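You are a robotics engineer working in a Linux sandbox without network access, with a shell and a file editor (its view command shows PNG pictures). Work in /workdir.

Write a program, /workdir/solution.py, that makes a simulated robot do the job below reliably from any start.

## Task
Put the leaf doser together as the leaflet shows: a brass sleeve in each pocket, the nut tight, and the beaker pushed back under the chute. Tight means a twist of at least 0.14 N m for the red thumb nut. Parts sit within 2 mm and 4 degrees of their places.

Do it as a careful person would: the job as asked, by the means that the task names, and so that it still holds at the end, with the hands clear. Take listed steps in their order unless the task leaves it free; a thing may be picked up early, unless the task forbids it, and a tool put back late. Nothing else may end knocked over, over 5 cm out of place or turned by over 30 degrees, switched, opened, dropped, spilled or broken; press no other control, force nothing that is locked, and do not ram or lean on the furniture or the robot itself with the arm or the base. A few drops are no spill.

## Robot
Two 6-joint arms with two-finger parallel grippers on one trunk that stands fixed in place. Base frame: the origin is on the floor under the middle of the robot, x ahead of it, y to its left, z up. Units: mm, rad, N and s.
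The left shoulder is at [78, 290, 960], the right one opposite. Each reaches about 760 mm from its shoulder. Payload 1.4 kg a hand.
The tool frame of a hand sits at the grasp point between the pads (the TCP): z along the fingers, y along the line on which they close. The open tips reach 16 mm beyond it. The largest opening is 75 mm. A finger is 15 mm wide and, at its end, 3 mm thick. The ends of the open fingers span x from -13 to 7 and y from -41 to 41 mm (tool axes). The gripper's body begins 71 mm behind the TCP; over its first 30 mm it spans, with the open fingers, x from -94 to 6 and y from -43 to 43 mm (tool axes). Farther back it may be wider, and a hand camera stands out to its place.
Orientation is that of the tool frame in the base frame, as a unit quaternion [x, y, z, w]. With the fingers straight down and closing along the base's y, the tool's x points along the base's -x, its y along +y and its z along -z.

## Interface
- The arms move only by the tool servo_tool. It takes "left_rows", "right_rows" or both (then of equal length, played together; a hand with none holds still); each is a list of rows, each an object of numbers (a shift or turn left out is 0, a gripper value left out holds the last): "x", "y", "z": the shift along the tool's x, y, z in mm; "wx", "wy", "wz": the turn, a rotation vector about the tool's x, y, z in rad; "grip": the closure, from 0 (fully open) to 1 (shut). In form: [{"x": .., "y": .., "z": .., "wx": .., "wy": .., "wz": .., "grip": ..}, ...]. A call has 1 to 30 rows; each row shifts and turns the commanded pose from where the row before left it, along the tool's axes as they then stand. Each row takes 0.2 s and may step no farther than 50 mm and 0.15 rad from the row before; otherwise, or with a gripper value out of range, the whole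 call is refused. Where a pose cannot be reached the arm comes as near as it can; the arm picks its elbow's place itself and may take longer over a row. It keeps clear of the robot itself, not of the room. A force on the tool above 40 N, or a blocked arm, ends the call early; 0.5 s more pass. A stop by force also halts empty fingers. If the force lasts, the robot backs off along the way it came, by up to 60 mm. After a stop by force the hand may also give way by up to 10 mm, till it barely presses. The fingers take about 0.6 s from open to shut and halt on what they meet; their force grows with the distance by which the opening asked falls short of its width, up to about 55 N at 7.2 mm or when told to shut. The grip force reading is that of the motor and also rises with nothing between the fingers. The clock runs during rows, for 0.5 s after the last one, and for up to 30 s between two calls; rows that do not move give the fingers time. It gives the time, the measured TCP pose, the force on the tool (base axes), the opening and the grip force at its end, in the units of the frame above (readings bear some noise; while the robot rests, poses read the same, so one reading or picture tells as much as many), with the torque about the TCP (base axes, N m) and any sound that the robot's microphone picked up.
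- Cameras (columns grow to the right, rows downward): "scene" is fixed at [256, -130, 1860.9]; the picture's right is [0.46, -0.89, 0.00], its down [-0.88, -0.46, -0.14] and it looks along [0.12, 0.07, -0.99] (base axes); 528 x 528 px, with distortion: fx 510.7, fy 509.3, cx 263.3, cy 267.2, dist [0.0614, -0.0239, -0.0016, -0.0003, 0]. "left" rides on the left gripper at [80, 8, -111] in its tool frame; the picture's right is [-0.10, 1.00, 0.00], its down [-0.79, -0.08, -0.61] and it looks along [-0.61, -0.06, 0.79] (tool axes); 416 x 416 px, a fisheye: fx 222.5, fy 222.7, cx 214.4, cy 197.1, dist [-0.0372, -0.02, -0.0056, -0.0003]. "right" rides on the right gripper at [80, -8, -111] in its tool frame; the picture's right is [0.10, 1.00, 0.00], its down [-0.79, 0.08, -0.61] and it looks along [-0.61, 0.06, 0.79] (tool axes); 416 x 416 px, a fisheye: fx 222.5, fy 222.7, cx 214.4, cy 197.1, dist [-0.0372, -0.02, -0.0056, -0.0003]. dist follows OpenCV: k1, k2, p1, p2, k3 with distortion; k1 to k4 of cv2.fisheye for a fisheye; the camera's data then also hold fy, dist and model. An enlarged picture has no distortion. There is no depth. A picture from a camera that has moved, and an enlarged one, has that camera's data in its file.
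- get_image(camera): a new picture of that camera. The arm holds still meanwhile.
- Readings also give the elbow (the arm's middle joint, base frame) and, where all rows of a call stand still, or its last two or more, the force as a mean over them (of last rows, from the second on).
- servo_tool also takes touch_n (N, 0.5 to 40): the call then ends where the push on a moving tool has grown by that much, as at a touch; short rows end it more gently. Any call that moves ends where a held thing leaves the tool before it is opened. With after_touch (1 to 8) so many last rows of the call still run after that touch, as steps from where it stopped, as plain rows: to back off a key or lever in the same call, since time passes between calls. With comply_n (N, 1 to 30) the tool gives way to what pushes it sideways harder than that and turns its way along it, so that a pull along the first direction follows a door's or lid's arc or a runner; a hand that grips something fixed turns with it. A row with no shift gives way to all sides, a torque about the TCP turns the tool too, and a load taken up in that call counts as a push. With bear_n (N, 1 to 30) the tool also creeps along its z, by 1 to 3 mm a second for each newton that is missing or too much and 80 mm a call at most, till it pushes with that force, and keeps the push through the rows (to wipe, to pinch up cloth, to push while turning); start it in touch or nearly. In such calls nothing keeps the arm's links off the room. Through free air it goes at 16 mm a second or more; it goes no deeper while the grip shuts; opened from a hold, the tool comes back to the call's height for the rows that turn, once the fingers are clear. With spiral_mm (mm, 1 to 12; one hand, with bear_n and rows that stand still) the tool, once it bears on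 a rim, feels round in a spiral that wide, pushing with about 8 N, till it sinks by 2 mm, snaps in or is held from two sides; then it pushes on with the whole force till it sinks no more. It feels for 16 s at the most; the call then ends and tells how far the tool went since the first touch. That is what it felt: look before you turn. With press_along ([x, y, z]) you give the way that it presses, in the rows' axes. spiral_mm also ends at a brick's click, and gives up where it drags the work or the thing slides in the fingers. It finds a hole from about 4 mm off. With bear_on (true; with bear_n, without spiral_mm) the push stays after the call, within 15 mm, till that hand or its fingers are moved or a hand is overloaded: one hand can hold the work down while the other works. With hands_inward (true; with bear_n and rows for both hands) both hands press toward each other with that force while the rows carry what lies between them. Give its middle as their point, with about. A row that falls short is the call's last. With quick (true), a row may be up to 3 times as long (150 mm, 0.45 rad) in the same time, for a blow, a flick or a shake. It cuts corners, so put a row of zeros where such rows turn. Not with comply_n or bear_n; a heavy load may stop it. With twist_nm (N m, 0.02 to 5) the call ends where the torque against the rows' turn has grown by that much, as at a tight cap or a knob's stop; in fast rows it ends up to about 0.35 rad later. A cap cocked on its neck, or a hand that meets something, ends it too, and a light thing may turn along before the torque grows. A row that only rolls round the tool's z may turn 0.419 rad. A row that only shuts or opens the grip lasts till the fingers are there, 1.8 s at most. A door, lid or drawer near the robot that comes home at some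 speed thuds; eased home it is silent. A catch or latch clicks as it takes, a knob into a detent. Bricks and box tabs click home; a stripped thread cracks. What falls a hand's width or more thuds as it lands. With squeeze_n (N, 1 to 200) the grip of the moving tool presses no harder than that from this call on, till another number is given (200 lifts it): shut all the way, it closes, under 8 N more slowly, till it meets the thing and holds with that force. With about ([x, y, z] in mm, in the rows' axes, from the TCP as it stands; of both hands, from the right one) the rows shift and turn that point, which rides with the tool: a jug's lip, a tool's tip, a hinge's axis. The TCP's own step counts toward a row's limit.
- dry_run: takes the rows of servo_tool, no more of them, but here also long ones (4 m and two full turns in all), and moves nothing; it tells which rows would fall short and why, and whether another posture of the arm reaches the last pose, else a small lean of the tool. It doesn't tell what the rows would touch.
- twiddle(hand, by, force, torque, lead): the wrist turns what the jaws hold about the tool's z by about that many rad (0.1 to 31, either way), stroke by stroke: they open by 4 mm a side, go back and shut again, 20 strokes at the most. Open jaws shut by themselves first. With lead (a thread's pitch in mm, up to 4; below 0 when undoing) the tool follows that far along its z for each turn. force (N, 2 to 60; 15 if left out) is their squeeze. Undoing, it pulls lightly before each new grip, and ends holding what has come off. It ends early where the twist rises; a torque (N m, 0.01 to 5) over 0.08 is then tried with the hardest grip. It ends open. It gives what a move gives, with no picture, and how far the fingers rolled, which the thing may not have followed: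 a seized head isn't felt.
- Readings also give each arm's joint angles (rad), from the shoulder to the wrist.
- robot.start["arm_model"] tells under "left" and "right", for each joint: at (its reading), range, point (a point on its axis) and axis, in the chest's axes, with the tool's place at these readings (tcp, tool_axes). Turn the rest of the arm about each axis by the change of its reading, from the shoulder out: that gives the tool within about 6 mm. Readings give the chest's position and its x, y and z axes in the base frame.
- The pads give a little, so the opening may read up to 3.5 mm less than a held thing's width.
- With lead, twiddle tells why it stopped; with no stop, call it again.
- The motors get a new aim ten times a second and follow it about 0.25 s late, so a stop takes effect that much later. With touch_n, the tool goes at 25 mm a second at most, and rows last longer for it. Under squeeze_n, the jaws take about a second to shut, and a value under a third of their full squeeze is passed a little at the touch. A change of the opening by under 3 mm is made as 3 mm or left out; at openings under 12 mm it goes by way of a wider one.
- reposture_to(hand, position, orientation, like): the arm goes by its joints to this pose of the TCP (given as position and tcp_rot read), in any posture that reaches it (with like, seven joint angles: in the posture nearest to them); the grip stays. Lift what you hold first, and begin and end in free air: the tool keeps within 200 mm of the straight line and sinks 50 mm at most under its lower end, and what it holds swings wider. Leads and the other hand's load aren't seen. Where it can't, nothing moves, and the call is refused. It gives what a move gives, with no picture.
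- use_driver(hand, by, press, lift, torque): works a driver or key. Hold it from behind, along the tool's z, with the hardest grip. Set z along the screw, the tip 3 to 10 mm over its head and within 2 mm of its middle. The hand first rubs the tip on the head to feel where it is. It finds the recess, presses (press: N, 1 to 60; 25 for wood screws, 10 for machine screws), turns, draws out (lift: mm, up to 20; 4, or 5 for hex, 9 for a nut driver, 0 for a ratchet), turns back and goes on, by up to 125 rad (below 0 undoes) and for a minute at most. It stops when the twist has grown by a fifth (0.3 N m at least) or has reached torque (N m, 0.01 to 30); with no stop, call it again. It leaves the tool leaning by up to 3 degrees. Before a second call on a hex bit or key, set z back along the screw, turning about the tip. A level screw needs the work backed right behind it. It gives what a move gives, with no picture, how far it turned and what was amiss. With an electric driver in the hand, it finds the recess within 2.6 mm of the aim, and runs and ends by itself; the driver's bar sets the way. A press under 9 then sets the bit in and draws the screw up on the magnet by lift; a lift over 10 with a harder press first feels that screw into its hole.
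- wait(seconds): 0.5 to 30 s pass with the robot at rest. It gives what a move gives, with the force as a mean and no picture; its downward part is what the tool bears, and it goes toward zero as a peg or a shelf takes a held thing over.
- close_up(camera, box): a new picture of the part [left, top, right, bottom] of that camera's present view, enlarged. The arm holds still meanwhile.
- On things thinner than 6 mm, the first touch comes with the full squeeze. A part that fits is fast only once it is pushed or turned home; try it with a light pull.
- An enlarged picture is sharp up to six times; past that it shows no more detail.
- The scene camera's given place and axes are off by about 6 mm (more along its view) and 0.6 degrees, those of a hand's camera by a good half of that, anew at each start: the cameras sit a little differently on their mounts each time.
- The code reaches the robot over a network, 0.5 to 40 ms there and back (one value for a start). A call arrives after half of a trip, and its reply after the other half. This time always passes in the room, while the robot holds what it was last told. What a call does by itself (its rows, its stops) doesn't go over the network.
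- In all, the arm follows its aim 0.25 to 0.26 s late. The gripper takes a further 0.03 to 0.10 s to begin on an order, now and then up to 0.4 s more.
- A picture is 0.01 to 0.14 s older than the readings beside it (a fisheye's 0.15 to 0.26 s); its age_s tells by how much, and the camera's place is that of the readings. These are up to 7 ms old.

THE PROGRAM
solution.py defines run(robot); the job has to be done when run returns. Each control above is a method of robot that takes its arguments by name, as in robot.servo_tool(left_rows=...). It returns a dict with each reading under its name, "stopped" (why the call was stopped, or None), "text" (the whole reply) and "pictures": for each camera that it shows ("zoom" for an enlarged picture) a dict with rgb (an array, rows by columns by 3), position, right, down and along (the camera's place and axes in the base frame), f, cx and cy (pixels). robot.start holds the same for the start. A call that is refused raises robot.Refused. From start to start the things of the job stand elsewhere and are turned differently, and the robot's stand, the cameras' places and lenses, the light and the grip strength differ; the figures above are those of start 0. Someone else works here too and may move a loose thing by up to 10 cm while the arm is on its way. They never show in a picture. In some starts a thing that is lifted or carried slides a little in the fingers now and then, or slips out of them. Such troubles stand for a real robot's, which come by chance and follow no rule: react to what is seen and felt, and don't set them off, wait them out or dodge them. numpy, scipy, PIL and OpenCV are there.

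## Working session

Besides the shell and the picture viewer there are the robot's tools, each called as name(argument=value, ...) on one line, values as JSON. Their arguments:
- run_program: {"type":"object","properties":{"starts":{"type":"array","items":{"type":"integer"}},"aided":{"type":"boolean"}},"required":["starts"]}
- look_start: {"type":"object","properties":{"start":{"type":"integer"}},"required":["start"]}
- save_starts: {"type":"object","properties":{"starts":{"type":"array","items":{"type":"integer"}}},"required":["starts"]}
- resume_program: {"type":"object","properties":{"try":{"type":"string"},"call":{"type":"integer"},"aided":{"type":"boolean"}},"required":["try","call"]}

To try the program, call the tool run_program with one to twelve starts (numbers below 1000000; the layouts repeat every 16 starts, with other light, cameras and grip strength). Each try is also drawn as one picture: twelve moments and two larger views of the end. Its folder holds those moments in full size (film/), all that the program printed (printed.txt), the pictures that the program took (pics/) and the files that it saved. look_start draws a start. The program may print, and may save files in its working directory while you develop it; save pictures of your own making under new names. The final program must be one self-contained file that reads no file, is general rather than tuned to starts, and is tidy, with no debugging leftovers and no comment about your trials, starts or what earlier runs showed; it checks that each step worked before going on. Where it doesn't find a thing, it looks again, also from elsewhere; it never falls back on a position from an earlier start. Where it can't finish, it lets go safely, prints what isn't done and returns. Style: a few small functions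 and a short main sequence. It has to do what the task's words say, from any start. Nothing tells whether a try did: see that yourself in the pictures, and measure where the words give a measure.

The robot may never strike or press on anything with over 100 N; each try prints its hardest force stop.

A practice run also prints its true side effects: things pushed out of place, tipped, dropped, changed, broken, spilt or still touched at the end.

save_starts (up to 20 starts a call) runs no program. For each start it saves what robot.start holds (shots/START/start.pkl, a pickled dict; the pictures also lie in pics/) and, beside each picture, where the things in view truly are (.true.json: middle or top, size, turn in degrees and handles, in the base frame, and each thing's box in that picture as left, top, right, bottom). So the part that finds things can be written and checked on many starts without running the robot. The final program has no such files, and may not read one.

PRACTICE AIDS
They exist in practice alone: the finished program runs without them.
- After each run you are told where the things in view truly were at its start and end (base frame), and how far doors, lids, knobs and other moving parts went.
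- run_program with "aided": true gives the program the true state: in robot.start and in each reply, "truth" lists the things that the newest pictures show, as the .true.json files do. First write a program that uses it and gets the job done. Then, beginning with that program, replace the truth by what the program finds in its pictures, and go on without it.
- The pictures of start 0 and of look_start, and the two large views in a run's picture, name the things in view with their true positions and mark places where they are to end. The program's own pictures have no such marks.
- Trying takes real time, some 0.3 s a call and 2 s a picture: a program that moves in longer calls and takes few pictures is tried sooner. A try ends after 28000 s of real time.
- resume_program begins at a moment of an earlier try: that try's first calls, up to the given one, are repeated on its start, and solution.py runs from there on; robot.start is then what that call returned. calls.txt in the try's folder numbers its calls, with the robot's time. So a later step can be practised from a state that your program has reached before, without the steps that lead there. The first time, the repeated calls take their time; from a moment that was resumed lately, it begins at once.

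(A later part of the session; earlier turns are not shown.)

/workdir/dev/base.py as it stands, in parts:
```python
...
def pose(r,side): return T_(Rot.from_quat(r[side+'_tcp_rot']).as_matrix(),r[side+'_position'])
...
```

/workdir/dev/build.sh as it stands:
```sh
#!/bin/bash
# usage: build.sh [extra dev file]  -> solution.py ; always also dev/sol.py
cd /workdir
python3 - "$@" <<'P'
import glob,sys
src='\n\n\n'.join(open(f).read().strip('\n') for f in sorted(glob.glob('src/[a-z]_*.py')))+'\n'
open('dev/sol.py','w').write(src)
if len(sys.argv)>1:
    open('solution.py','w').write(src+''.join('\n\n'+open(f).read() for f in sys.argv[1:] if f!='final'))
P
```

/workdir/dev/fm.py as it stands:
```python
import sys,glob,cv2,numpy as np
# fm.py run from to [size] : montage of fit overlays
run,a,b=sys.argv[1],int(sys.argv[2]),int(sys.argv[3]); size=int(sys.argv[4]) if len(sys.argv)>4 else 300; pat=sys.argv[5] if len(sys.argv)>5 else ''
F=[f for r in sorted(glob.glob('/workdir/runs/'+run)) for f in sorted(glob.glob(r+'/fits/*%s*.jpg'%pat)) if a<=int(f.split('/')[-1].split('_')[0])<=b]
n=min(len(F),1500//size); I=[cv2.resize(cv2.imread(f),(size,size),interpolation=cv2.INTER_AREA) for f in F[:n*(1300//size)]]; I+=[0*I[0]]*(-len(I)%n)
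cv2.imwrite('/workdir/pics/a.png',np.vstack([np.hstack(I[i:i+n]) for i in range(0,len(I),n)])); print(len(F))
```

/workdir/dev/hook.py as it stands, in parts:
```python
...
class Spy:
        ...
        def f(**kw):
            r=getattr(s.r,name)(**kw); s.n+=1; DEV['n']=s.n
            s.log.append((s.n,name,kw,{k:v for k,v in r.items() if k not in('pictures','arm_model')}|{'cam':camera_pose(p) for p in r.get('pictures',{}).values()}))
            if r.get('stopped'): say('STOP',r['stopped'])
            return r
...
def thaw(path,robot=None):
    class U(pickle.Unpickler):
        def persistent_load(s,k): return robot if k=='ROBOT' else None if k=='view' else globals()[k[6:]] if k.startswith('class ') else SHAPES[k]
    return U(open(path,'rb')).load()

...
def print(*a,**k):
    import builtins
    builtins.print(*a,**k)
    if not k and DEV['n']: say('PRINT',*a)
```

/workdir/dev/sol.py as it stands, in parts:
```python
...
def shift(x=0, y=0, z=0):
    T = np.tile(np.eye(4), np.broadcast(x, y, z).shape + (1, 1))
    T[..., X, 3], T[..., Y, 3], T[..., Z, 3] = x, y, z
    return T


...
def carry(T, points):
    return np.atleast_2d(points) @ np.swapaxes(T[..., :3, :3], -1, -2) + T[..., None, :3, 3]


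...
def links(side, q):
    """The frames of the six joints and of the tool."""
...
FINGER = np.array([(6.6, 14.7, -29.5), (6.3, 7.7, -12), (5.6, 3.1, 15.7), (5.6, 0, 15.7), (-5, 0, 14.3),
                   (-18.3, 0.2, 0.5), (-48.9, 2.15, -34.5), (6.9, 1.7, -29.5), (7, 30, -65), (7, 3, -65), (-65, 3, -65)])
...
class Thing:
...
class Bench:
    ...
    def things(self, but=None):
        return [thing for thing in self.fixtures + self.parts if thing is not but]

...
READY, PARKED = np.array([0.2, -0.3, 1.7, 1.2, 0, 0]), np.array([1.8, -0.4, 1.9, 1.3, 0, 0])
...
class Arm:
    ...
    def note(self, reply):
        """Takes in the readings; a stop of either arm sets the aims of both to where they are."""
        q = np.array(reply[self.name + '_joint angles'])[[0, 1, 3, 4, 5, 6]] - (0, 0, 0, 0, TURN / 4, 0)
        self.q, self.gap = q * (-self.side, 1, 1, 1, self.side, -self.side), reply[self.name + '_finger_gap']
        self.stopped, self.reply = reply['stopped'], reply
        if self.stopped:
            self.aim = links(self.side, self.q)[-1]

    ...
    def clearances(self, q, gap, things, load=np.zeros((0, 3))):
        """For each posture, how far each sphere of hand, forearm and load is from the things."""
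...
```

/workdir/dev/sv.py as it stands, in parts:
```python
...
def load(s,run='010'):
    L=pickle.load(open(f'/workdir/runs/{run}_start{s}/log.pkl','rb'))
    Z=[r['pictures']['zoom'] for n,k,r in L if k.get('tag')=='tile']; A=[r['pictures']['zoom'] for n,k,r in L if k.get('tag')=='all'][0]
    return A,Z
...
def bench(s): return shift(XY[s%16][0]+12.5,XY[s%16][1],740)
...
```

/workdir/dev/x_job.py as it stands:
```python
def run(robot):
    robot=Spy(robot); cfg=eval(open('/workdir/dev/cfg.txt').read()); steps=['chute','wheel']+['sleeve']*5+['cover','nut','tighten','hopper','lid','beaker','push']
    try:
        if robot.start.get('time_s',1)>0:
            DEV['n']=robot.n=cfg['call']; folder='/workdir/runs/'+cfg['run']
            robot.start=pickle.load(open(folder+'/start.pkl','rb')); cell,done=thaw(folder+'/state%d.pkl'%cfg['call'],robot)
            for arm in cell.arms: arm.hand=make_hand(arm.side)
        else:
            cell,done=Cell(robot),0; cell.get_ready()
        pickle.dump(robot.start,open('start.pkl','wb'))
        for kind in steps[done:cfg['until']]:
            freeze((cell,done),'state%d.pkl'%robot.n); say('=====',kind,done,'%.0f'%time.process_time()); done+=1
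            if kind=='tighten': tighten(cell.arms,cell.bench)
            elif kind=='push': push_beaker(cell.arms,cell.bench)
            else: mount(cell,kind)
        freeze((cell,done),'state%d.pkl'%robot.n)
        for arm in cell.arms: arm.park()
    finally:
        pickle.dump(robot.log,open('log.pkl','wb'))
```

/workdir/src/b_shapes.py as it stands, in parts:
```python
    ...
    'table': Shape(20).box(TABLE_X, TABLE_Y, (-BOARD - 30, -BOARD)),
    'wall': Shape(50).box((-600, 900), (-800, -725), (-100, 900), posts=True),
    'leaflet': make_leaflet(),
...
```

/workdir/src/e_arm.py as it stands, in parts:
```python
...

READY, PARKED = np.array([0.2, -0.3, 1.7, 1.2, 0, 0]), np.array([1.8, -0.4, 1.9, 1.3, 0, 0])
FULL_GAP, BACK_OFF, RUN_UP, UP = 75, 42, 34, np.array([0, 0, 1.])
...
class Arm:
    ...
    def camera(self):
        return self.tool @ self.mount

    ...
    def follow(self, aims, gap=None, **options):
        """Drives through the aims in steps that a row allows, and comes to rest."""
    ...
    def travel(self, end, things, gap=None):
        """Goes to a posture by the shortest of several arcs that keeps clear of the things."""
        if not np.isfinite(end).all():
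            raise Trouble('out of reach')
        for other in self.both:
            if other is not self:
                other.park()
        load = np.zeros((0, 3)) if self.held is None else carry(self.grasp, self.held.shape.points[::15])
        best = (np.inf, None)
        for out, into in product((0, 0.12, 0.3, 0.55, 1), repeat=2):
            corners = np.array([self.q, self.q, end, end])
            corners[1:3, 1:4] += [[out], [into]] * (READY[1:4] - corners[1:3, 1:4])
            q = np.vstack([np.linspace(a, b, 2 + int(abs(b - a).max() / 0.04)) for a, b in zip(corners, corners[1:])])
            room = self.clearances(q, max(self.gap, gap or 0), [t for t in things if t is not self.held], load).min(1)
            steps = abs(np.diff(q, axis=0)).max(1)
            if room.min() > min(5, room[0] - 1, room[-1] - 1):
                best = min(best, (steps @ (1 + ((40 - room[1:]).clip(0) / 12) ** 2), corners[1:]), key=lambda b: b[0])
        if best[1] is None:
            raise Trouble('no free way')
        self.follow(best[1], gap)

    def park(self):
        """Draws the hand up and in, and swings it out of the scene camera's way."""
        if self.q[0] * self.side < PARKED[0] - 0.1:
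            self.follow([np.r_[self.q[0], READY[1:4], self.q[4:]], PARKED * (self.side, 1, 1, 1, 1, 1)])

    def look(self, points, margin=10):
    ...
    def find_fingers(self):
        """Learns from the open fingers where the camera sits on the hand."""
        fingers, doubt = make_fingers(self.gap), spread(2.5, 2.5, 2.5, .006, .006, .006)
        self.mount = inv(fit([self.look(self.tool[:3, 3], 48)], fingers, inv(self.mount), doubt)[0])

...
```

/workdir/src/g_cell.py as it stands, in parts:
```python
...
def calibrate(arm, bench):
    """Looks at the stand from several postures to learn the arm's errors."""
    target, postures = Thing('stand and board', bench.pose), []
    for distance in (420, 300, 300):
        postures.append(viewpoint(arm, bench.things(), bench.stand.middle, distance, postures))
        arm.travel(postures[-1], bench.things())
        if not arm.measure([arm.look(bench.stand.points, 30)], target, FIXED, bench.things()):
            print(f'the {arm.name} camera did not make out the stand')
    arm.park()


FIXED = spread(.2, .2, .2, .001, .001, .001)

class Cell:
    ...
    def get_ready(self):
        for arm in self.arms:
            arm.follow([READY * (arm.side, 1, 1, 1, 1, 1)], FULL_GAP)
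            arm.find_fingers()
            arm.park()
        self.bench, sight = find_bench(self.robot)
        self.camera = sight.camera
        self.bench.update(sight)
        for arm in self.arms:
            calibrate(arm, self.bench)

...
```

View /workdir/runs/022_start13/film.png

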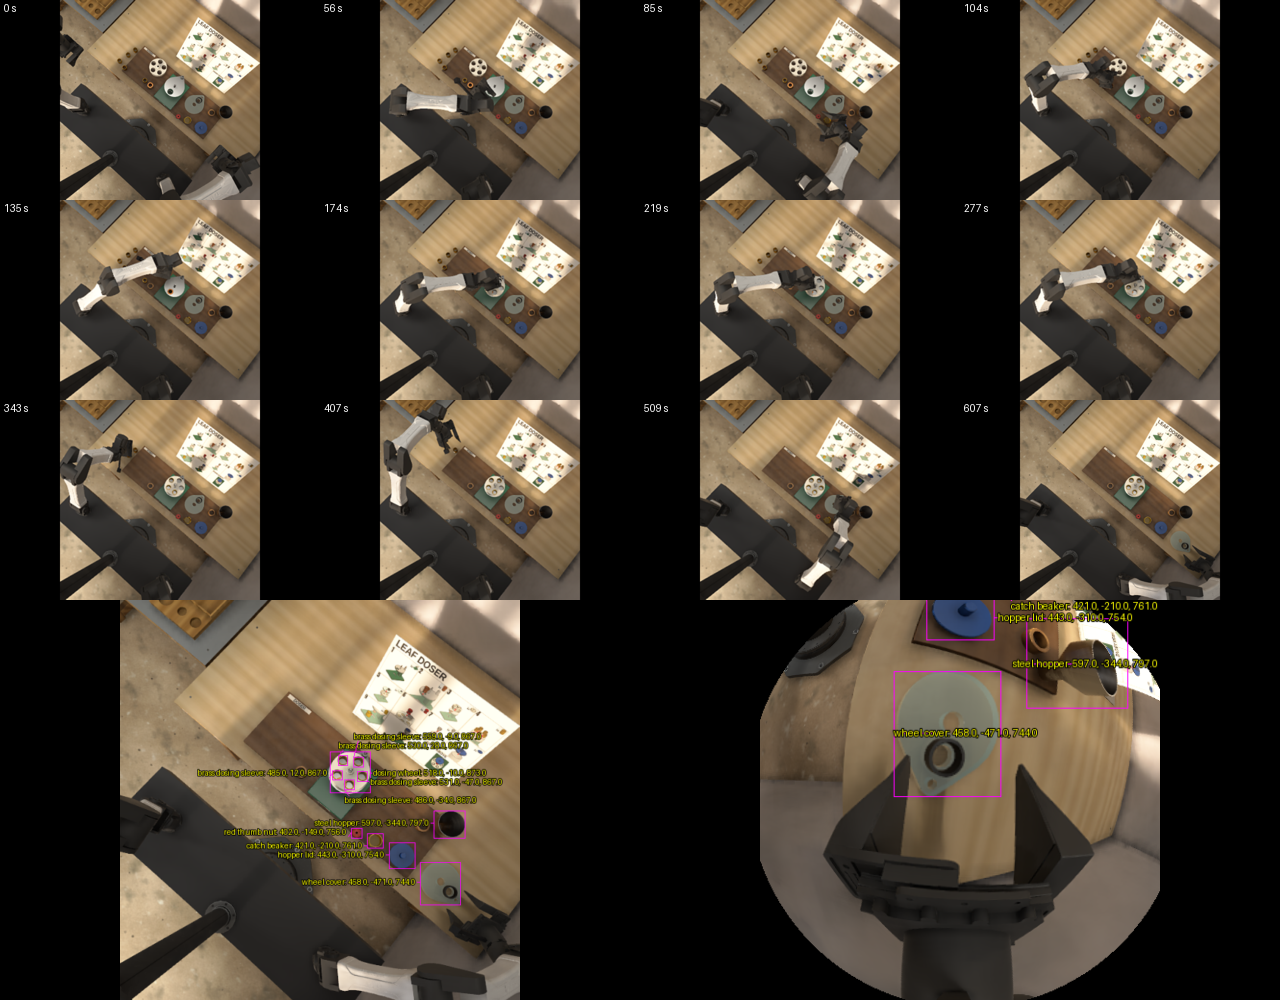

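```bash
cd /workdir && export OMP_NUM_THREADS=1 && dev/build.sh && python3 - <<'P'
exec(open('/workdir/dev/sol.py').read()); exec(open('/workdir/dev/hook.py').read())
L=pickle.load(open('runs/022_start13/log.pkl','rb'))
cell,done=thaw('runs/022_start13/state225.pkl')
a=cell.arms[1]; a.note(L[-1][3]); print(a.tool, cell.bench.pose[:3,3])
h=a.hand[:,:3]+np.outer(a.hand[:,4],(0,1,0))*a.gap
P=carry(a.tool,h); k=(P[:,1]-a.hand[:,3]).argmin(); print(P[k],a.hand[k], (P[:,1]-a.hand[:,3]).min()-cell.bench.pose[1,3])
print([f[:3,3] for f in links(-1,a.q)])
P
ls runs/022_start13/film
```

```text
[[  -0.2    0.9    0.4  418.2]
 [   0.9    0.1    0.4 -485.5]
 [   0.4    0.4   -0.8  847.2]
 [   0.     0.     0.     1. ]] [511.3   7.2 740. ]
[ 369.  -596.1  969.1] [ -44.    0. -166.   40.    0.] -643.3328851178377
[array([  60., -300.,  960.]), array([  74.6, -313.6,  960. ]), array([ 223.9, -452.7, 1127.6]), array([ 396.9, -613.9, 1039.9]), array([ 390.5, -607.9,  966.3]), array([ 390.5, -607.9,  966.3]), array([ 429.9, -490.2,  847.2])]
00_0s.png
01_56s.png
02_85s.png
03_104s.png
04_135s.png
05_174s.png
06_219s.png
07_277s.png
08_343s.png
09_407s.png
10_509s.png
11_607s.png
```

View /workdir/start0/pics/000_scene.png

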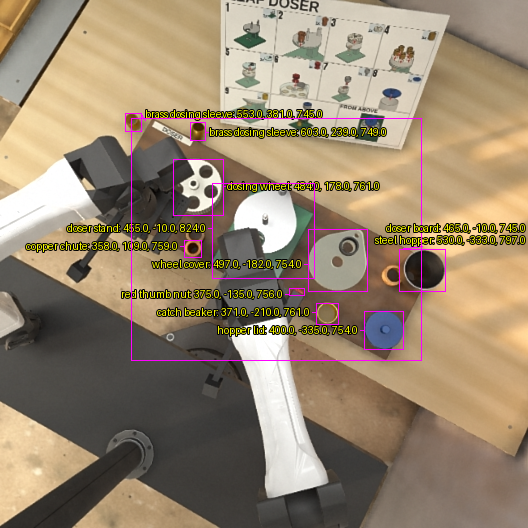

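```bash
cd /workdir && export OMP_NUM_THREADS=1 && sed -i "s/(-800, -725), (-100, 900), posts=True/(-750, -655), (-100, 900), posts=True/" src/b_shapes.py && dev/build.sh && python3 - <<'P'
exec(open('/workdir/dev/sol.py').read()); exec(open('/workdir/dev/hook.py').read())
cell,done=thaw('runs/022_start13/state225.pkl')
a=cell.arms[1]
W=Thing('wall',shift(467,90,740)); print(W.middle,W.shape.radius)
for q in (np.r_[-1.57,READY[1:]],PARKED*(-1,1,1,1,1,1),np.r_[-1.57,PARKED[1:]],np.r_[-1.0,(READY+PARKED)[1:]/2]):
    for gap in (75,): print(q,a.clearances(q[None],gap,[W]).min())
P
dev/build.sh dev/hook.py dev/x_job.py; echo "dict(until=99)" > dev/cfg.txt
```

```text
[ 617.  -612.5 1140. ] 889.6705118269979
[-1.6 -0.3  1.7  1.2  0.   0. ] -33.016745109785234
[-1.8 -0.4  1.9  1.3  0.   0. ] 5.431402998669228
[-1.6 -0.4  1.9  1.3  0.   0. ] 6.172037937379855
[-1.  -0.3  1.8  1.2  0.   0. ] 13.689270044992554
```

```bash
cd /workdir && export OMP_NUM_THREADS=1 && python3 - <<'P'
p='src/e_arm.py'; s=open(p).read()
s=s.replace("np.array([1.8, -0.4, 1.9, 1.3, 0, 0])","np.array([1.8, -0.5, 2, 1.4, 0, 0])")
s=s.replace("""        for other in self.both:
            if other is not self:
                other.park()
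        load""","""        for other in self.both:
            if other is not self and end[0] * self.side < PARKED[0] - 0.1:
                other.park(things)
        load""")
s=s.replace('''    def park(self):
        """Draws the hand up and in, and swings it out of the scene camera's way."""
        if self.q[0] * self.side < PARKED[0] - 0.1:
            self.follow([np.r_[self.q[0], READY[1:4], self.q[4:]], PARKED * (self.side, 1, 1, 1, 1, 1)])
''','''    def park(self, things):
        """Draws the hand in, out of the way of the other arm and of the scene camera."""
        if self.q[0] * self.side < PARKED[0] - 0.1:
            self.travel(PARKED * (self.side, 1, 1, 1, 1, 1), things)
''')
s=s.replace("room.min() > min(5, room[0] - 1, room[-1] - 1)","room.min() > min(5, room[0] - 1, room[-1] - 1)")
open(p,'w').write(s)
p='src/g_cell.py'; s=open(p).read()
s=s.replace("    arm.park()\n\n\nFIXED","    arm.park(bench.things())\n\n\nFIXED").replace("            arm.find_fingers()\n            arm.park()","            arm.find_fingers()\n            arm.park([])").replace("            arm.park()\n        self.bench.update","            arm.park(self.bench.things())\n        self.bench.update")
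open(p,'w').write(s)
p='src/i_main.py'; s=open(p).read()
s=s.replace("arm.park()","arm.park(cell.bench.things())"); open(p,'w').write(s)
p='dev/x_job.py'; s=open(p).read()
s=s.replace("arm.park()","arm.park(cell.bench.things())"); open(p,'w').write(s)
P
grep -n "park" src/*.py | cut -c1-140; dev/build.sh && python3 - <<'P'
exec(open('/workdir/dev/sol.py').read()); exec(open('/workdir/dev/hook.py').read())
cell,done=thaw('runs/022_start13/state225.pkl')
a=cell.arms[1]
W=Thing('wall',shift(467,90,740)); R=Thing('robot',np.eye(4))
P=PARKED*(-1,1,1,1,1,1)
q=np.linspace(READY*(-1,1,1,1,1,1),P,10)
print(a.clearances(q,75,[W]).min(1),a.clearances(q,75,[R]).min(1), [f[:3,3] for f in links(-1,P)])
P
dev/build.sh dev/hook.py dev/x_job.py
```

```text
src/e_arm.py:146:                other.park(things)
src/e_arm.py:161:    def park(self, things):
src/g_cell.py:59:    arm.park(bench.things())
src/g_cell.py:76:            arm.park([])
src/g_cell.py:85:            arm.park(self.bench.things())
src/i_main.py:41:        arm.park(cell.bench.things())
[52.  52.  52.  52.  36.4 24.2 21.2 26.9 33.  41.6] [52. 52. 52. 52. 52. 52. 52. 52. 52. 52.] [array([  60., -300.,  960.]), array([  55.5, -319.5,  960. ]), array([  84.2, -196.2, 1191.7]), array([  29.7, -430.1, 1268.9]), array([  25.6, -447.3, 1196.9]), array([  25.6, -447.3, 1196.9]), array([  26.3, -444.5, 1024.9])]
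```

run_program(starts=[13,15,0,3])

```text
start 13: the program crashed; ended at 1272 s after 546 calls; force stops 1, the hardest at 42 N; side effects: none; picture: runs/023_start13/film.png
truly, at the start (base frame, mm): copper chute middle [440.0, 125.0, 759.0], turned -90.0 degrees; dosing wheel middle [571.0, 169.0, 761.0], turned 72.0 degrees; brass dosing sleeve middle [443.0, 176.0, 755.0], turned 17.0 degrees; brass dosing sleeve middle [436.0, 401.0, 745.0], turned -5.0 degrees; brass dosing sleeve middle [421.0, 339.0, 755.0], turned -40.0 degrees; brass dosing sleeve middle [566.0, 372.0, 745.0], turned 24.0 degrees; brass dosing sleeve middle [507.0, 386.0, 745.0], turned -9.0 degrees; wheel cover middle [547.0, -182.0, 754.0], turned -98.0 degrees; steel hopper middle [597.0, -344.0, 797.0], turned 0.0 degrees; hopper lid middle [443.0, -310.0, 754.0], turned -90.0 degrees; catch beaker middle [421.0, -210.0, 761.0], turned -90.0 degrees; red thumb nut middle [402.0, -149.0, 756.0], turned 37.0 degrees
truly, at the end (base frame, mm): copper chute middle [478.0, -10.0, 832.0], turned -50.0 degrees; dosing wheel middle [518.0, -10.0, 873.0], turned 54.0 degrees; brass dosing sleeve middle [485.0, -33.0, 867.0], turned 33.0 degrees; brass dosing sleeve middle [530.0, 28.0, 867.0], turned -90.0 degrees; brass dosing sleeve middle [558.0, -10.0, 867.0], turned -6.0 degrees; brass dosing sleeve middle [530.0, -48.0, 867.0], turned -101.0 degrees; wheel cover middle [530.0, -9.0, 896.0], turned -92.0 degrees; steel hopper middle [558.0, -10.0, 952.0], turned 41.0 degrees; hopper lid middle [559.0, -9.0, 1017.0], turned -80.0 degrees; catch beaker middle [437.0, -7.0, 775.0], turned -129.0 degrees; red thumb nut middle [518.0, -10.0, 911.0], turned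 76.0 degrees; doser board middle [515.0, -10.0, 745.0], turned -90.0 degrees; doser stand middle [505.0, -10.0, 824.0], turned -90.0 degrees; leaf doser leaflet middle [822.0, -77.0, 863.0], turned -89.0 degrees
Traceback (most recent call last):
  File "solution.py", line 1504, in run
    elif kind=='push': push_beaker(cell.arms,cell.bench)
                       ~~~~~~~~~~~^^^^^^^^^^^^^^^^^^^^^^
  File "solution.py", line 1353, in push_beaker
    arm.shift_by(pushes[k][:3, 3] - arm.tool[:3, 3] - 6 * backs[k] / norm(backs[k]))
    ~~~~~~~~~~~~^^^^^^^^^^^^^^^^^^^^^^^^^^^^^^^^^^^^^^^^^^^^^^^^^^^^^^^^^^^^^^^^^^^^
  File "solution.py", line 882, in shift_by
    return self.glide(self.line(self.tool, offset), **options)
           ~~~~~~~~~~^^^^^^^^^^^^^^^^^^^^^^^^^^^^^^^^^^^^^^^^^
  File "solution.py", line 875, in glide
    self.follow(aims, **options)
    ~~~~~~~~~~~^^^^^^^^^^^^^^^^^
  File "solution.py", line 864, in follow
    raise Trouble(self.stopped)
<run_path>.Trouble: stopped in row 11 (right hand): the force on the tool passed its limit at 42 N (the readings are from after the stop); the commanded pose is now the measured one

start 15: the program crashed; ended at 1307 s after 553 calls; force stops 0; side effects: doser beaker is still touched; picture: runs/023_start15/film.png
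truly, at the start (base frame, mm): copper chute middle [440.0, 75.0, 759.0], turned -90.0 degrees; dosing wheel middle [550.0, 140.0, 761.0], turned -90.0 degrees; brass dosing sleeve middle [430.0, 140.0, 755.0], turned -90.0 degrees; brass dosing sleeve middle [430.0, 202.0, 755.0], turned -90.0 degrees; brass dosing sleeve middle [454.0, 361.0, 745.0], turned -19.0 degrees; brass dosing sleeve middle [572.0, 272.0, 755.0], turned 88.0 degrees; brass dosing sleeve middle [657.0, 207.0, 745.0], turned -122.0 degrees; wheel cover middle [547.0, -232.0, 754.0], turned -98.0 degrees; steel hopper middle [629.0, -360.0, 797.0], turned 178.0 degrees; hopper lid middle [430.0, -387.0, 754.0], turned -45.0 degrees; catch beaker middle [416.0, -245.0, 761.0], turned -139.0 degrees; red thumb nut middle [425.0, -185.0, 756.0], turned -90.0 degrees; doser stand middle [505.0, -60.0, 824.0], turned -90.0 degrees; doser board middle [515.0, -60.0, 745.0], turned -90.0 degrees
truly, at the end (base frame, mm): copper chute middle [478.0, -60.0, 832.0], turned -101.0 degrees; dosing wheel middle [519.0, -59.0, 873.0], turned -90.0 degrees; brass dosing sleeve middle [532.0, -22.0, 867.0], turned -89.0 degrees; brass dosing sleeve middle [486.0, -36.0, 867.0], turned -88.0 degrees; brass dosing sleeve middle [486.0, -83.0, 867.0], turned -55.0 degrees; wheel cover middle [531.0, -59.0, 896.0], turned -90.0 degrees; steel hopper middle [558.0, -60.0, 952.0], turned -150.0 degrees; hopper lid middle [557.0, -60.0, 1017.0], turned -35.0 degrees; catch beaker middle [436.0, -55.0, 809.0], turned 176.0 degrees; red thumb nut middle [518.0, -60.0, 911.0], turned -136.0 degrees; doser stand middle [506.0, -60.0, 824.0], turned -90.0 degrees; doser board middle [516.0, -60.0, 745.0], turned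 -90.0 degrees; leaf doser leaflet middle [839.0, -67.0, 863.0], turned -87.0 degrees
beaker: the beaker does not go in; trying again
beaker: the beaker does not go in; trying again
Traceback (most recent call last):
  File "solution.py", line 1389, in mount
    return insert(arm, bench)
  File "solution.py", line 1293, in insert
    raise Trouble(f'the {part.kind} does not go in')
<run_path>.Trouble: the beaker does not go in

During handling of the above exception, another exception occurred:

Traceback (most recent call last):
  File "solution.py", line 1505, in run
    else: mount(cell,kind)
          ~~~~~^^^^^^^^^^^
  File "solution.py", line 1394, in mount
    free_hand(cell, arm)
    ~~~~~~~~~^^^^^^^^^^^
  File "solution.py", line 1373, in free_hand
    set_down(arm, cell.bench, stages(cell.arms, cell.bench, arm.held))
    ~~~~~~~~^^^^^^^^^^^^^^^^^^^^^^^^^^^^^^^^^^^^^^^^^^^^^^^^^^^^^^^^^^
  File "solution.py", line 1244, in set_down
    arm.travel(arm.joints_for(shift(z=BACK_OFF) @ pose @ inv(arm.grasp)), bench.things())
    ~~~~~~~~~~^^^^^^^^^^^^^^^^^^^^^^^^^^^^^^^^^^^^^^^^^^^^^^^^^^^^^^^^^^^^^^^^^^^^^^^^^^^
  File "solution.py", line 923, in travel
    raise Trouble('no free way')
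<run_path>.Trouble: no free way

start 0: the program crashed; ended at 1238 s after 528 calls; force stops 0; side effects: none; picture: runs/023_start0/film.png
truly, at the start (base frame, mm): copper chute middle [358.0, 109.0, 759.0], turned 41.0 degrees; dosing wheel middle [484.0, 178.0, 761.0], turned -101.0 degrees; brass dosing sleeve middle [378.0, 206.0, 755.0], turned -168.0 degrees; brass dosing sleeve middle [419.0, 281.0, 755.0], turned 20.0 degrees; brass dosing sleeve middle [553.0, 381.0, 745.0], turned -97.0 degrees; brass dosing sleeve middle [455.0, 366.0, 745.0], turned -5.0 degrees; brass dosing sleeve middle [603.0, 239.0, 749.0], turned 157.0 degrees; wheel cover middle [497.0, -182.0, 754.0], turned -98.0 degrees; steel hopper middle [530.0, -333.0, 797.0], turned -66.0 degrees; hopper lid middle [400.0, -335.0, 754.0], turned -176.0 degrees; catch beaker middle [371.0, -210.0, 761.0], turned -90.0 degrees; red thumb nut middle [375.0, -135.0, 756.0], turned -90.0 degrees; doser stand middle [455.0, -10.0, 824.0], turned -90.0 degrees; doser board middle [465.0, -10.0, 745.0], turned -90.0 degrees
truly, at the end (base frame, mm): copper chute middle [427.0, -10.0, 832.0], turned 89.0 degrees; dosing wheel middle [467.0, -9.0, 873.0], turned -90.0 degrees; brass dosing sleeve middle [435.0, 14.0, 867.0], turned -154.0 degrees; brass dosing sleeve middle [480.0, 28.0, 867.0], turned 11.0 degrees; brass dosing sleeve middle [480.0, -48.0, 867.0], turned 160.0 degrees; brass dosing sleeve middle [435.0, -33.0, 867.0], turned -110.0 degrees; brass dosing sleeve middle [507.0, -10.0, 867.0], turned 167.0 degrees; wheel cover middle [479.0, -9.0, 896.0], turned -91.0 degrees; steel hopper middle [530.0, -333.0, 797.0], turned -66.0 degrees; hopper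 lid middle [400.0, -335.0, 754.0], turned -176.0 degrees; catch beaker middle [371.0, -210.0, 761.0], turned -90.0 degrees; red thumb nut middle [467.0, -10.0, 911.0], turned -125.0 degrees; doser stand middle [454.0, -10.0, 824.0], turned -90.0 degrees; doser board middle [465.0, -10.0, 745.0], turned -90.0 degrees; leaf doser leaflet middle [810.0, 41.0, 863.0], turned -71.0 degrees
Traceback (most recent call last):
  File "solution.py", line 1503, in run
    if kind=='tighten': tighten(cell.arms,cell.bench)
                        ~~~~~~~^^^^^^^^^^^^^^^^^^^^^^
  File "solution.py", line 1334, in tighten
    raise Trouble('the nut does not get tight')
<run_path>.Trouble: the nut does not get tight

start 3: the program crashed; ended at 1427 s after 614 calls; force stops 0; side effects: none; picture: runs/023_start3/film.png
truly, at the start (base frame, mm): copper chute middle [452.0, 105.0, 759.0], turned 38.0 degrees; dosing wheel middle [692.0, 158.0, 760.0], turned 177.0 degrees; brass dosing sleeve middle [480.0, 190.0, 755.0], turned -90.0 degrees; brass dosing sleeve middle [576.0, 241.0, 755.0], turned 114.0 degrees; brass dosing sleeve middle [476.0, 366.0, 745.0], turned 134.0 degrees; brass dosing sleeve middle [648.0, 366.0, 745.0], turned 178.0 degrees; brass dosing sleeve middle [578.0, 321.0, 755.0], turned 13.0 degrees; wheel cover middle [650.0, -201.0, 754.0], turned -130.0 degrees; steel hopper middle [595.0, -369.0, 797.0], turned 60.0 degrees; hopper lid middle [458.0, -332.0, 754.0], turned 26.0 degrees; catch beaker middle [471.0, -210.0, 761.0], turned -90.0 degrees; red thumb nut middle [512.0, -153.0, 756.0], turned 18.0 degrees; doser stand middle [555.0, -10.0, 824.0], turned -90.0 degrees; doser board middle [565.0, -10.0, 745.0],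 turned -90.0 degrees
truly, at the end (base frame, mm): copper chute middle [528.0, -10.0, 832.0], turned 69.0 degrees; dosing wheel middle [568.0, -9.0, 873.0], turned 125.0 degrees; brass dosing sleeve middle [537.0, 14.0, 867.0], turned -101.0 degrees; brass dosing sleeve middle [536.0, -32.0, 867.0], turned 90.0 degrees; brass dosing sleeve middle [582.0, 28.0, 867.0], turned 103.0 degrees; brass dosing sleeve middle [609.0, -10.0, 867.0], turned 33.0 degrees; wheel cover middle [581.0, -9.0, 896.0], turned -91.0 degrees; steel hopper middle [608.0, -9.0, 952.0], turned 105.0 degrees; hopper lid middle [471.0, -448.0, 744.0], turned 65.0 degrees; catch beaker middle [472.0, -210.0, 761.0], turned -90.0 degrees; red thumb nut middle [568.0, -10.0, 911.0], turned -1.0 degrees
sleeve: the sleeve cannot be gripped as planned; trying again
sleeve: the sleeve cannot be gripped as planned; trying again
hopper: out of reach; trying again
lid: the lid is not in the fingers; trying again
lid: the lid is not in the fingers; trying again
lid: the lid is not in the fingers; trying again
lid: the lid is not in the fingers; trying again
lid: the lid is not in the fingers; trying again
lid: the lid is not in the fingers; trying again
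lid: the lid is not where it was; trying again
lid: the lid is not in the fingers; trying again
lid: the lid is not in the fingers; trying again
Traceback (most recent call last):
  File "solution.py", line 1505, in run
    else: mount(cell,kind)
          ~~~~~^^^^^^^^^^^
  File "solution.py", line 1395, in mount
    raise Trouble(f'the {kind} does not get to its place')
<run_path>.Trouble: the lid does not get to its place
```

```bash
cd /workdir; for s in 13 15 0 3; do echo "--- $s"; grep -E '=====|PROBE' runs/023_start$s/log.txt | awk '/=====/{if(k)printf "%s:%d ",k,n; k=$3; n=0} /PROBE/{n++} END{print k":"n}'; done; grep -v ' fit ' runs/023_start13/log.txt | sed -n '/===== tighten/,$p' | cut -c1-170 | awk '!/NUT/ || NR%4==0'
```

```text
--- 13
chute:1 wheel:1 sleeve:2 sleeve:1 sleeve:1 sleeve:1 sleeve:1 cover:4 nut:1 tighten:0 hopper:1 lid:1 beaker:3 push:0
--- 15
chute:1 wheel:2 sleeve:1 sleeve:2 sleeve:1 sleeve:1 sleeve:1 cover:1 nut:1 tighten:0 hopper:1 lid:3 beaker:24
--- 0
chute:1 wheel:1 sleeve:1 sleeve:1 sleeve:1 sleeve:1 sleeve:1 cover:3 nut:1 tighten:0
--- 3
chute:1 wheel:1 sleeve:1 sleeve:1 sleeve:1 sleeve:1 sleeve:1 cover:1 nut:1 tighten:0 hopper:1 lid:0
230 ===== tighten 9 133
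236   app [-0.2 -0.7 -3.5] q [-1.9 10.5 -5.4  2.1  2.8  3.6] F [-0.6, -0.5, 0.0]
241 NUT 1 7.3 0 [ 1.1  0.4 22.5]
261 NUT 5 6.2 0 [ 0.1  0.1 22.7]
281 NUT 9 5.3 0 [-0.4 -0.  23.2]
301 NUT 13 4.3 0 [-1.  -0.1 22.5]
321 NUT 17 3.4 0 [-0.4 -0.2 23.3]
341 NUT 21 2.4 0 [-0.6 -0.2 23.3]
361 NUT 25 1.5 0 [-0.  -0.5 22.5]
381 NUT 29 0.4 0 [ 0.3 -0.4 24.9]
398 STOP stopped in row 11 (left hand): the torque grew by the amount asked; the commanded pose is now the measured one
416 NUT 36 -0.1 0 [-0.   0.2 23.6]
436 NUT 40 0.1 0 [-1.1 -0.5 21.7]
453 STOP stopped in row 14 (left hand): the held thing left the tool; the commanded pose is now the measured one
463 STOP stopped in row 6 (left hand): the torque grew by the amount asked; the commanded pose is now the measured one
466 NUT 46 -0.1 1 [ 1.2  0.2 23.9]
468 STOP stopped in row 6 (left hand): the torque grew by the amount asked; the commanded pose is now the measured one
472 ===== hopper 10 173
477 update 7s hopper [ 591. -327.  797.] tilt 0 az -45 -> hopper [ 592. -328.  796.] tilt 1 az 20 0.50 missing []
477 plan right pitch 54 gap 25.0 stage False 0s
480   app [-0.9  0.8 -3.7] q [ 2.6  6.3  3.2 -4.4 -4.8  3.2] F [-2.5, 1.1, 0.3]
481   app [-0.7  0.5 -2.1] q [ 2.6  3.3  2.2 -2.4 -6.8  3.2] F [-2.9, 1.7, 1.1]
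482   app [-1.  -1.5 -0.9] q [-2.4  1.3 -4.8 11.6 -1.8 -0.8] F [-3.1, 0.1, -0.3]
485 taken 4.4 [-2.1  1.2  2.9  0.9  2.7  1.2]
487   app [-1.7  1.5 -1.8] q [  3.5  -6.4  17.3 -10.6   0.3   0.2] F [-1.0, -0.3, -3.4]
489 HIGH [-2.2  2.3 27.1]
490   app [-0.5  0.2 -0.9] q [  0.1   6.8 -13.2  14.9   2.2  -0.6] F [4.5, 2.0, -0.2]
491 HOVER [-1.5  0.3 21.5]
492   app [0.2 0.7 2.4] q [ 1.9 -3.4  0.3 -3.7 -3.8  2.6] F [4.3, 2.5, 0.1]
493 PROBE [ 1.2  1.7 10. ]
494 DOWN [0.6 1.4 0.5] [3.9, 1.8, -0.5]
497 END [-0.1 -0.5 -2.6 -0.7  0.4  0. ]
497 ===== lid 11 186
499 update 1s lid [ 437. -293.  754.] tilt 0 az 132 -> lid [ 430. -293.  754.] tilt 1 az 31 0.60 missing []
499 plan right pitch 60 gap 40 stage False 1s
502   app [ 0.1  1.  -0.6] q [ 2.4  2.7 -0.8 -1.5 -0.2  2.9] F [-0.9, -0.4, 2.7]
505 taken 16.6 [ 0.1  0.1  2.8 -0.1 -0.8  0.1]
507   app [ 0.  -0.4 -0.6] q [-1.8  1.6 -2.3  3.9  4.6 -1. ] F [3.9, 2.8, 0.8]
509 HIGH [ 0.9 -0.3 26.6]
510   app [ 0.6 -0.1  0.6] q [  0.6   5.7 -14.4  13.6  -5.1   2.5] F [1.6, 1.5, 1.8]
511 HOVER [ 0.4 -1.1 15.4]
512   app [2.  1.4 0.8] q [  1.2   8.3 -13.5   2.   -2.7  -1.2] F [-0.5, -2.0, 3.6]
513 PROBE [ 1.8  1.6 -0.8]
516 END [ 0.3 -0.1 -2.1 -0.1  0.6  0. ]
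516 ===== beaker 12 193
518 update 3s beaker [ 415. -193.  761.] tilt 0 az 137 -> beaker [ 407. -196.  761.] tilt 1 az 5 0.77 missing []
518 plan right pitch 50 gap 65 stage False 1s
521   app [-1.3 -0.  -2.5] q [ 0.9  6.6  1.3 -2.4 -2.6  2.2] F [0.4, -0.4, 1.7]
522   app [-0.1  0.7 -0.2] q [ 3.9 -0.4  3.3 -6.4 -5.6  2.2] F [-0.5, -0.7, 0.9]
525 taken 41.1 [ 1.1 -0.3  0.3  0.1 -0.7 -0. ]
527   app [-1.3 -1.7 -3.6] q [-1.5  6.3 -3.3 11.8  3.2 -3.4] F [0.1, -1.2, 1.1]
529 HIGH [-4.1 -1.9 12.7]
530   app [-1.3 -1.  -1.9] q [ 1.4  2.2  2.1  2.4 -3.   0.6] F [1.1, 0.5, 2.1]
531 HOVER [-0.1 -0.8  4.3]
532   app [1.8 1.9 4.5] q [-0.6 -7.9 -4.4  2.8  2.4  0.5] F [-0.3, -1.3, 3.3]
533 PROBE [2.2 2.2 2.1]
534   app [-0.7 -0.7 -0.5] q [ 1.2  0.2 -2.7 10.1 -3.4 -0. ] F [0.4, -0.6, 1.4]
535   app [3.7 1.8 5.9] q [-2.8 -8.6 -3.7 -6.   0.6 -1. ] F [0.1, -0.7, 4.4]
536 PROBE [3.4 1.6 2.2]
537   app [-0.3  0.1  0.3] q [-0.9 -1.9  2.6 -2.   4.6 -0.8] F [0.6, 0.1, 2.5]
538   app [3.3 2.3 4.8] q [ -2.9  -5.8 -12.4   9.9   4.6   1.2] F [0.4, 0.6, 2.4]
539 PROBE [3.4 2.7 2. ]
542 END [ 0.1  0.2 -1.  -0.3  0.9 -0. ]
542 ===== push 13 203
542 push 1 19 0.7948633216092321
545   app [-1.4 -1.5 -3.5] q [ 2.1  8.6  5.  -9.1 -5.   1.3] F [0.8, -0.5, 0.7]
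546 STOP stopped in row 11 (right hand): the force on the tool passed its limit at 42 N (the readings are from after the stop); the commanded pose is now the measured one
```

View /workdir/runs/023_start13/film.png

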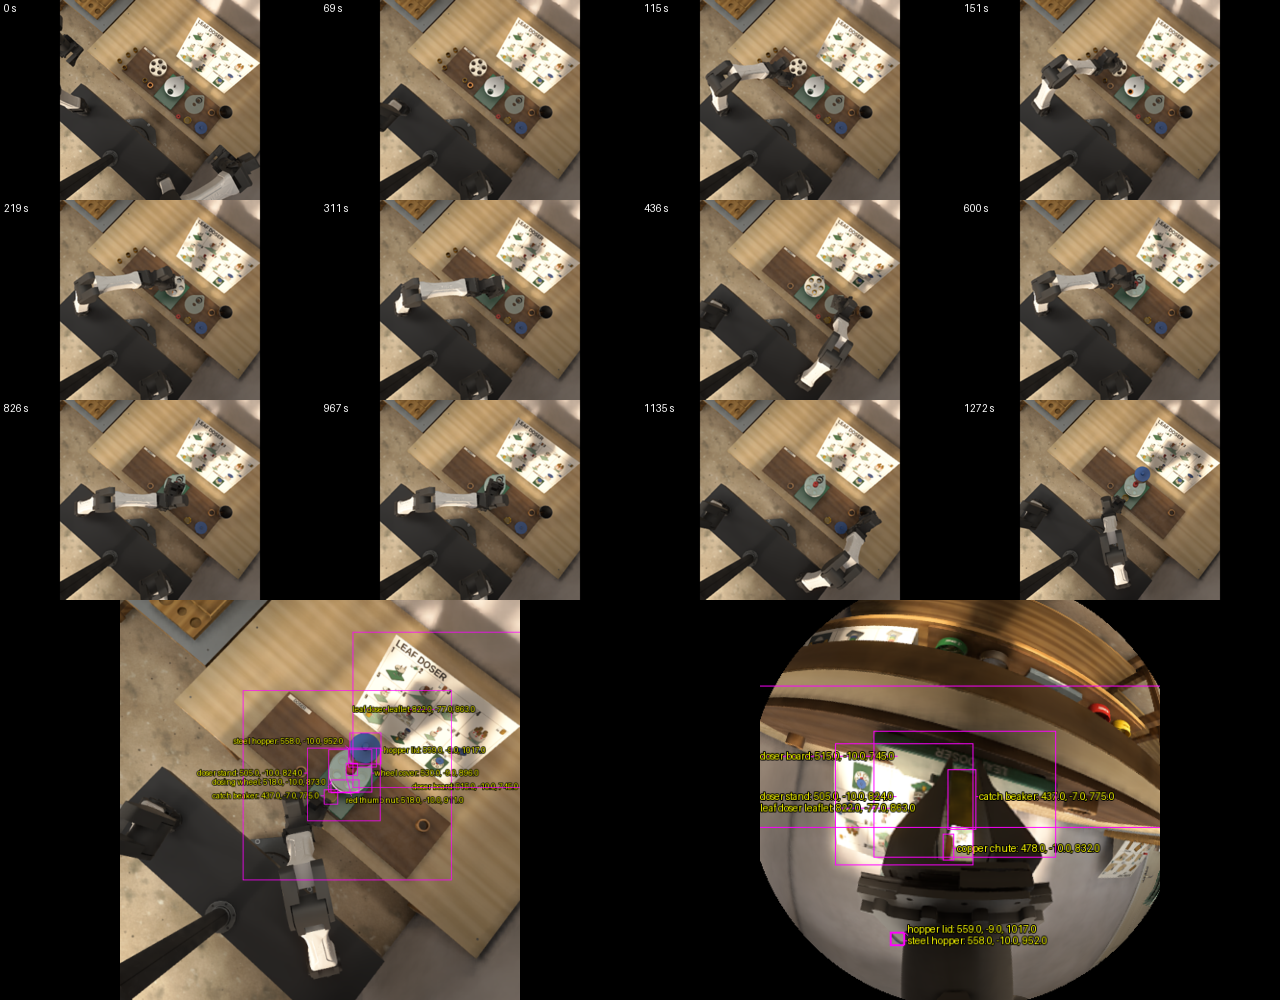

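```bash
cd /workdir && export OMP_NUM_THREADS=1 && python3 dev/fm.py 023_start13 529 546 370 && python3 - <<'P'
exec(open('/workdir/dev/sol.py').read()); exec(open('/workdir/dev/hook.py').read())
L=pickle.load(open('runs/023_start13/log.pkl','rb'))
cell,done=thaw('runs/023_start13/state542.pkl'); B=cell.bench
a=cell.arms[1]
for l in L[-2:]:
    a.note(l[3]); T=inv(B.pose)@a.tool; print(l[0],T[:3,3],T[:3,2],'cam',(T@a.mount)[:3,3],'tip',carry(T,FINGER[3]),l[3]['right_contact_force'],l[3]['right_torque'])
    for t in B.things():
        r=a.clearances(a.q[None],a.gap,[t])[0]
        if r.min()<20: print('  ',t.kind,r.min().round(1),a.hand[min(r.argmin(),len(a.hand)-1)])
print([ (r['x'],r['z']) for r in L[-1][2]['right_rows']])
P
python3 - <<'P'
import json,glob
for f in glob.glob('/workdir/shots/0/pics/000_*.true.json')[:3]:
    for t in json.load(open(f))['things']:
        if 'doser' in t['name']: print(t)
P
```

```text
12
545 [-140.4   -4.4   24. ] [ 0.8 -0.  -0.6] cam [-275.   -10.2   24.8] tip [[-130.9   -4.6   10.4]] [0.8, -0.5, 0.7] [-0.07, 0.01, 0.0]
   stand 10.0 [-5.   0.  14.3  1.   0.5]
   board 9.2 [ 5.6  3.1 15.7  1.   0.5]
   table 19.2 [ 5.6  3.1 15.7  1.   0.5]
   beaker 14.6 [-5.   0.  14.3  1.   0.5]
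546 [-131.8   -8.9   23.3] [ 0.7 -0.  -0.7] cam [-264.1  -26.1   42.2] tip [[-123.8  -10.7    8.8]] [-1.5, 0.3, 0.8] [-0.1, 0.07, 0.04]
   stand 3.4 [-5.   0.  14.3  1.   0.5]
   board 5.8 [ 5.6  3.1 15.7  1.   0.5]
   table 15.8 [ 5.6  3.1 15.7  1.   0.5]
   beaker 8.5 [-7.2  0.  12.   1.   0.5]
[(0.8, 0.0), (-8.6, 8.0), (-2.7, 4.9), (-4.2, 5.2), (-4.4, 5.2), (-4.5, 5.2), (-4.5, 5.2), (-4.4, 5.2), (-4.5, 5.2), (-4.5, 5.1), (-4.5, 5.2), (0.0, -0.0), (0.0, -0.0)]
{'name': 'doser stand', 'centre': [455.0, -10.0, 824.0], 'size': [150.0, 205.0, 167.0], 'yaw': -90.0, 'tilt': 0, 'foot_top_z': [740.0, 907.0], 'box': [212, 183, 314, 278]}
{'name': 'doser board', 'centre': [465.0, -10.0, 745.0], 'size': [720.0, 240.0, 30.0], 'yaw': -90.0, 'tilt': 0, 'foot_top_z': [730.0, 760.0], 'box': [131, 118, 421, 360]}
{'name': 'doser stand', 'centre': [455.0, -10.0, 824.0], 'size': [150.0, 205.0, 167.0], 'yaw': -90.0, 'tilt': 0, 'foot_top_z': [740.0, 907.0], 'box': [197, 146, 278, 274]}
{'name': 'doser board', 'centre': [465.0, -10.0, 745.0], 'size': [720.0, 240.0, 30.0], 'yaw': -90.0, 'tilt': 0, 'foot_top_z': [730.0, 760.0], 'box': [68, 141, 374, 227]}
{'name': 'doser stand', 'centre': [455.0, -10.0, 824.0], 'size': [150.0, 205.0, 167.0], 'yaw': -90.0, 'tilt': 0, 'foot_top_z': [740.0, 907.0], 'box': [89, 127, 184, 231]}
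{'name': 'doser board', 'centre': [465.0, -10.0, 745.0], 'size': [720.0, 240.0, 30.0], 'yaw': -90.0, 'tilt': 0, 'foot_top_z': [730.0, 760.0], 'box': [19, 105, 314, 240]}
```

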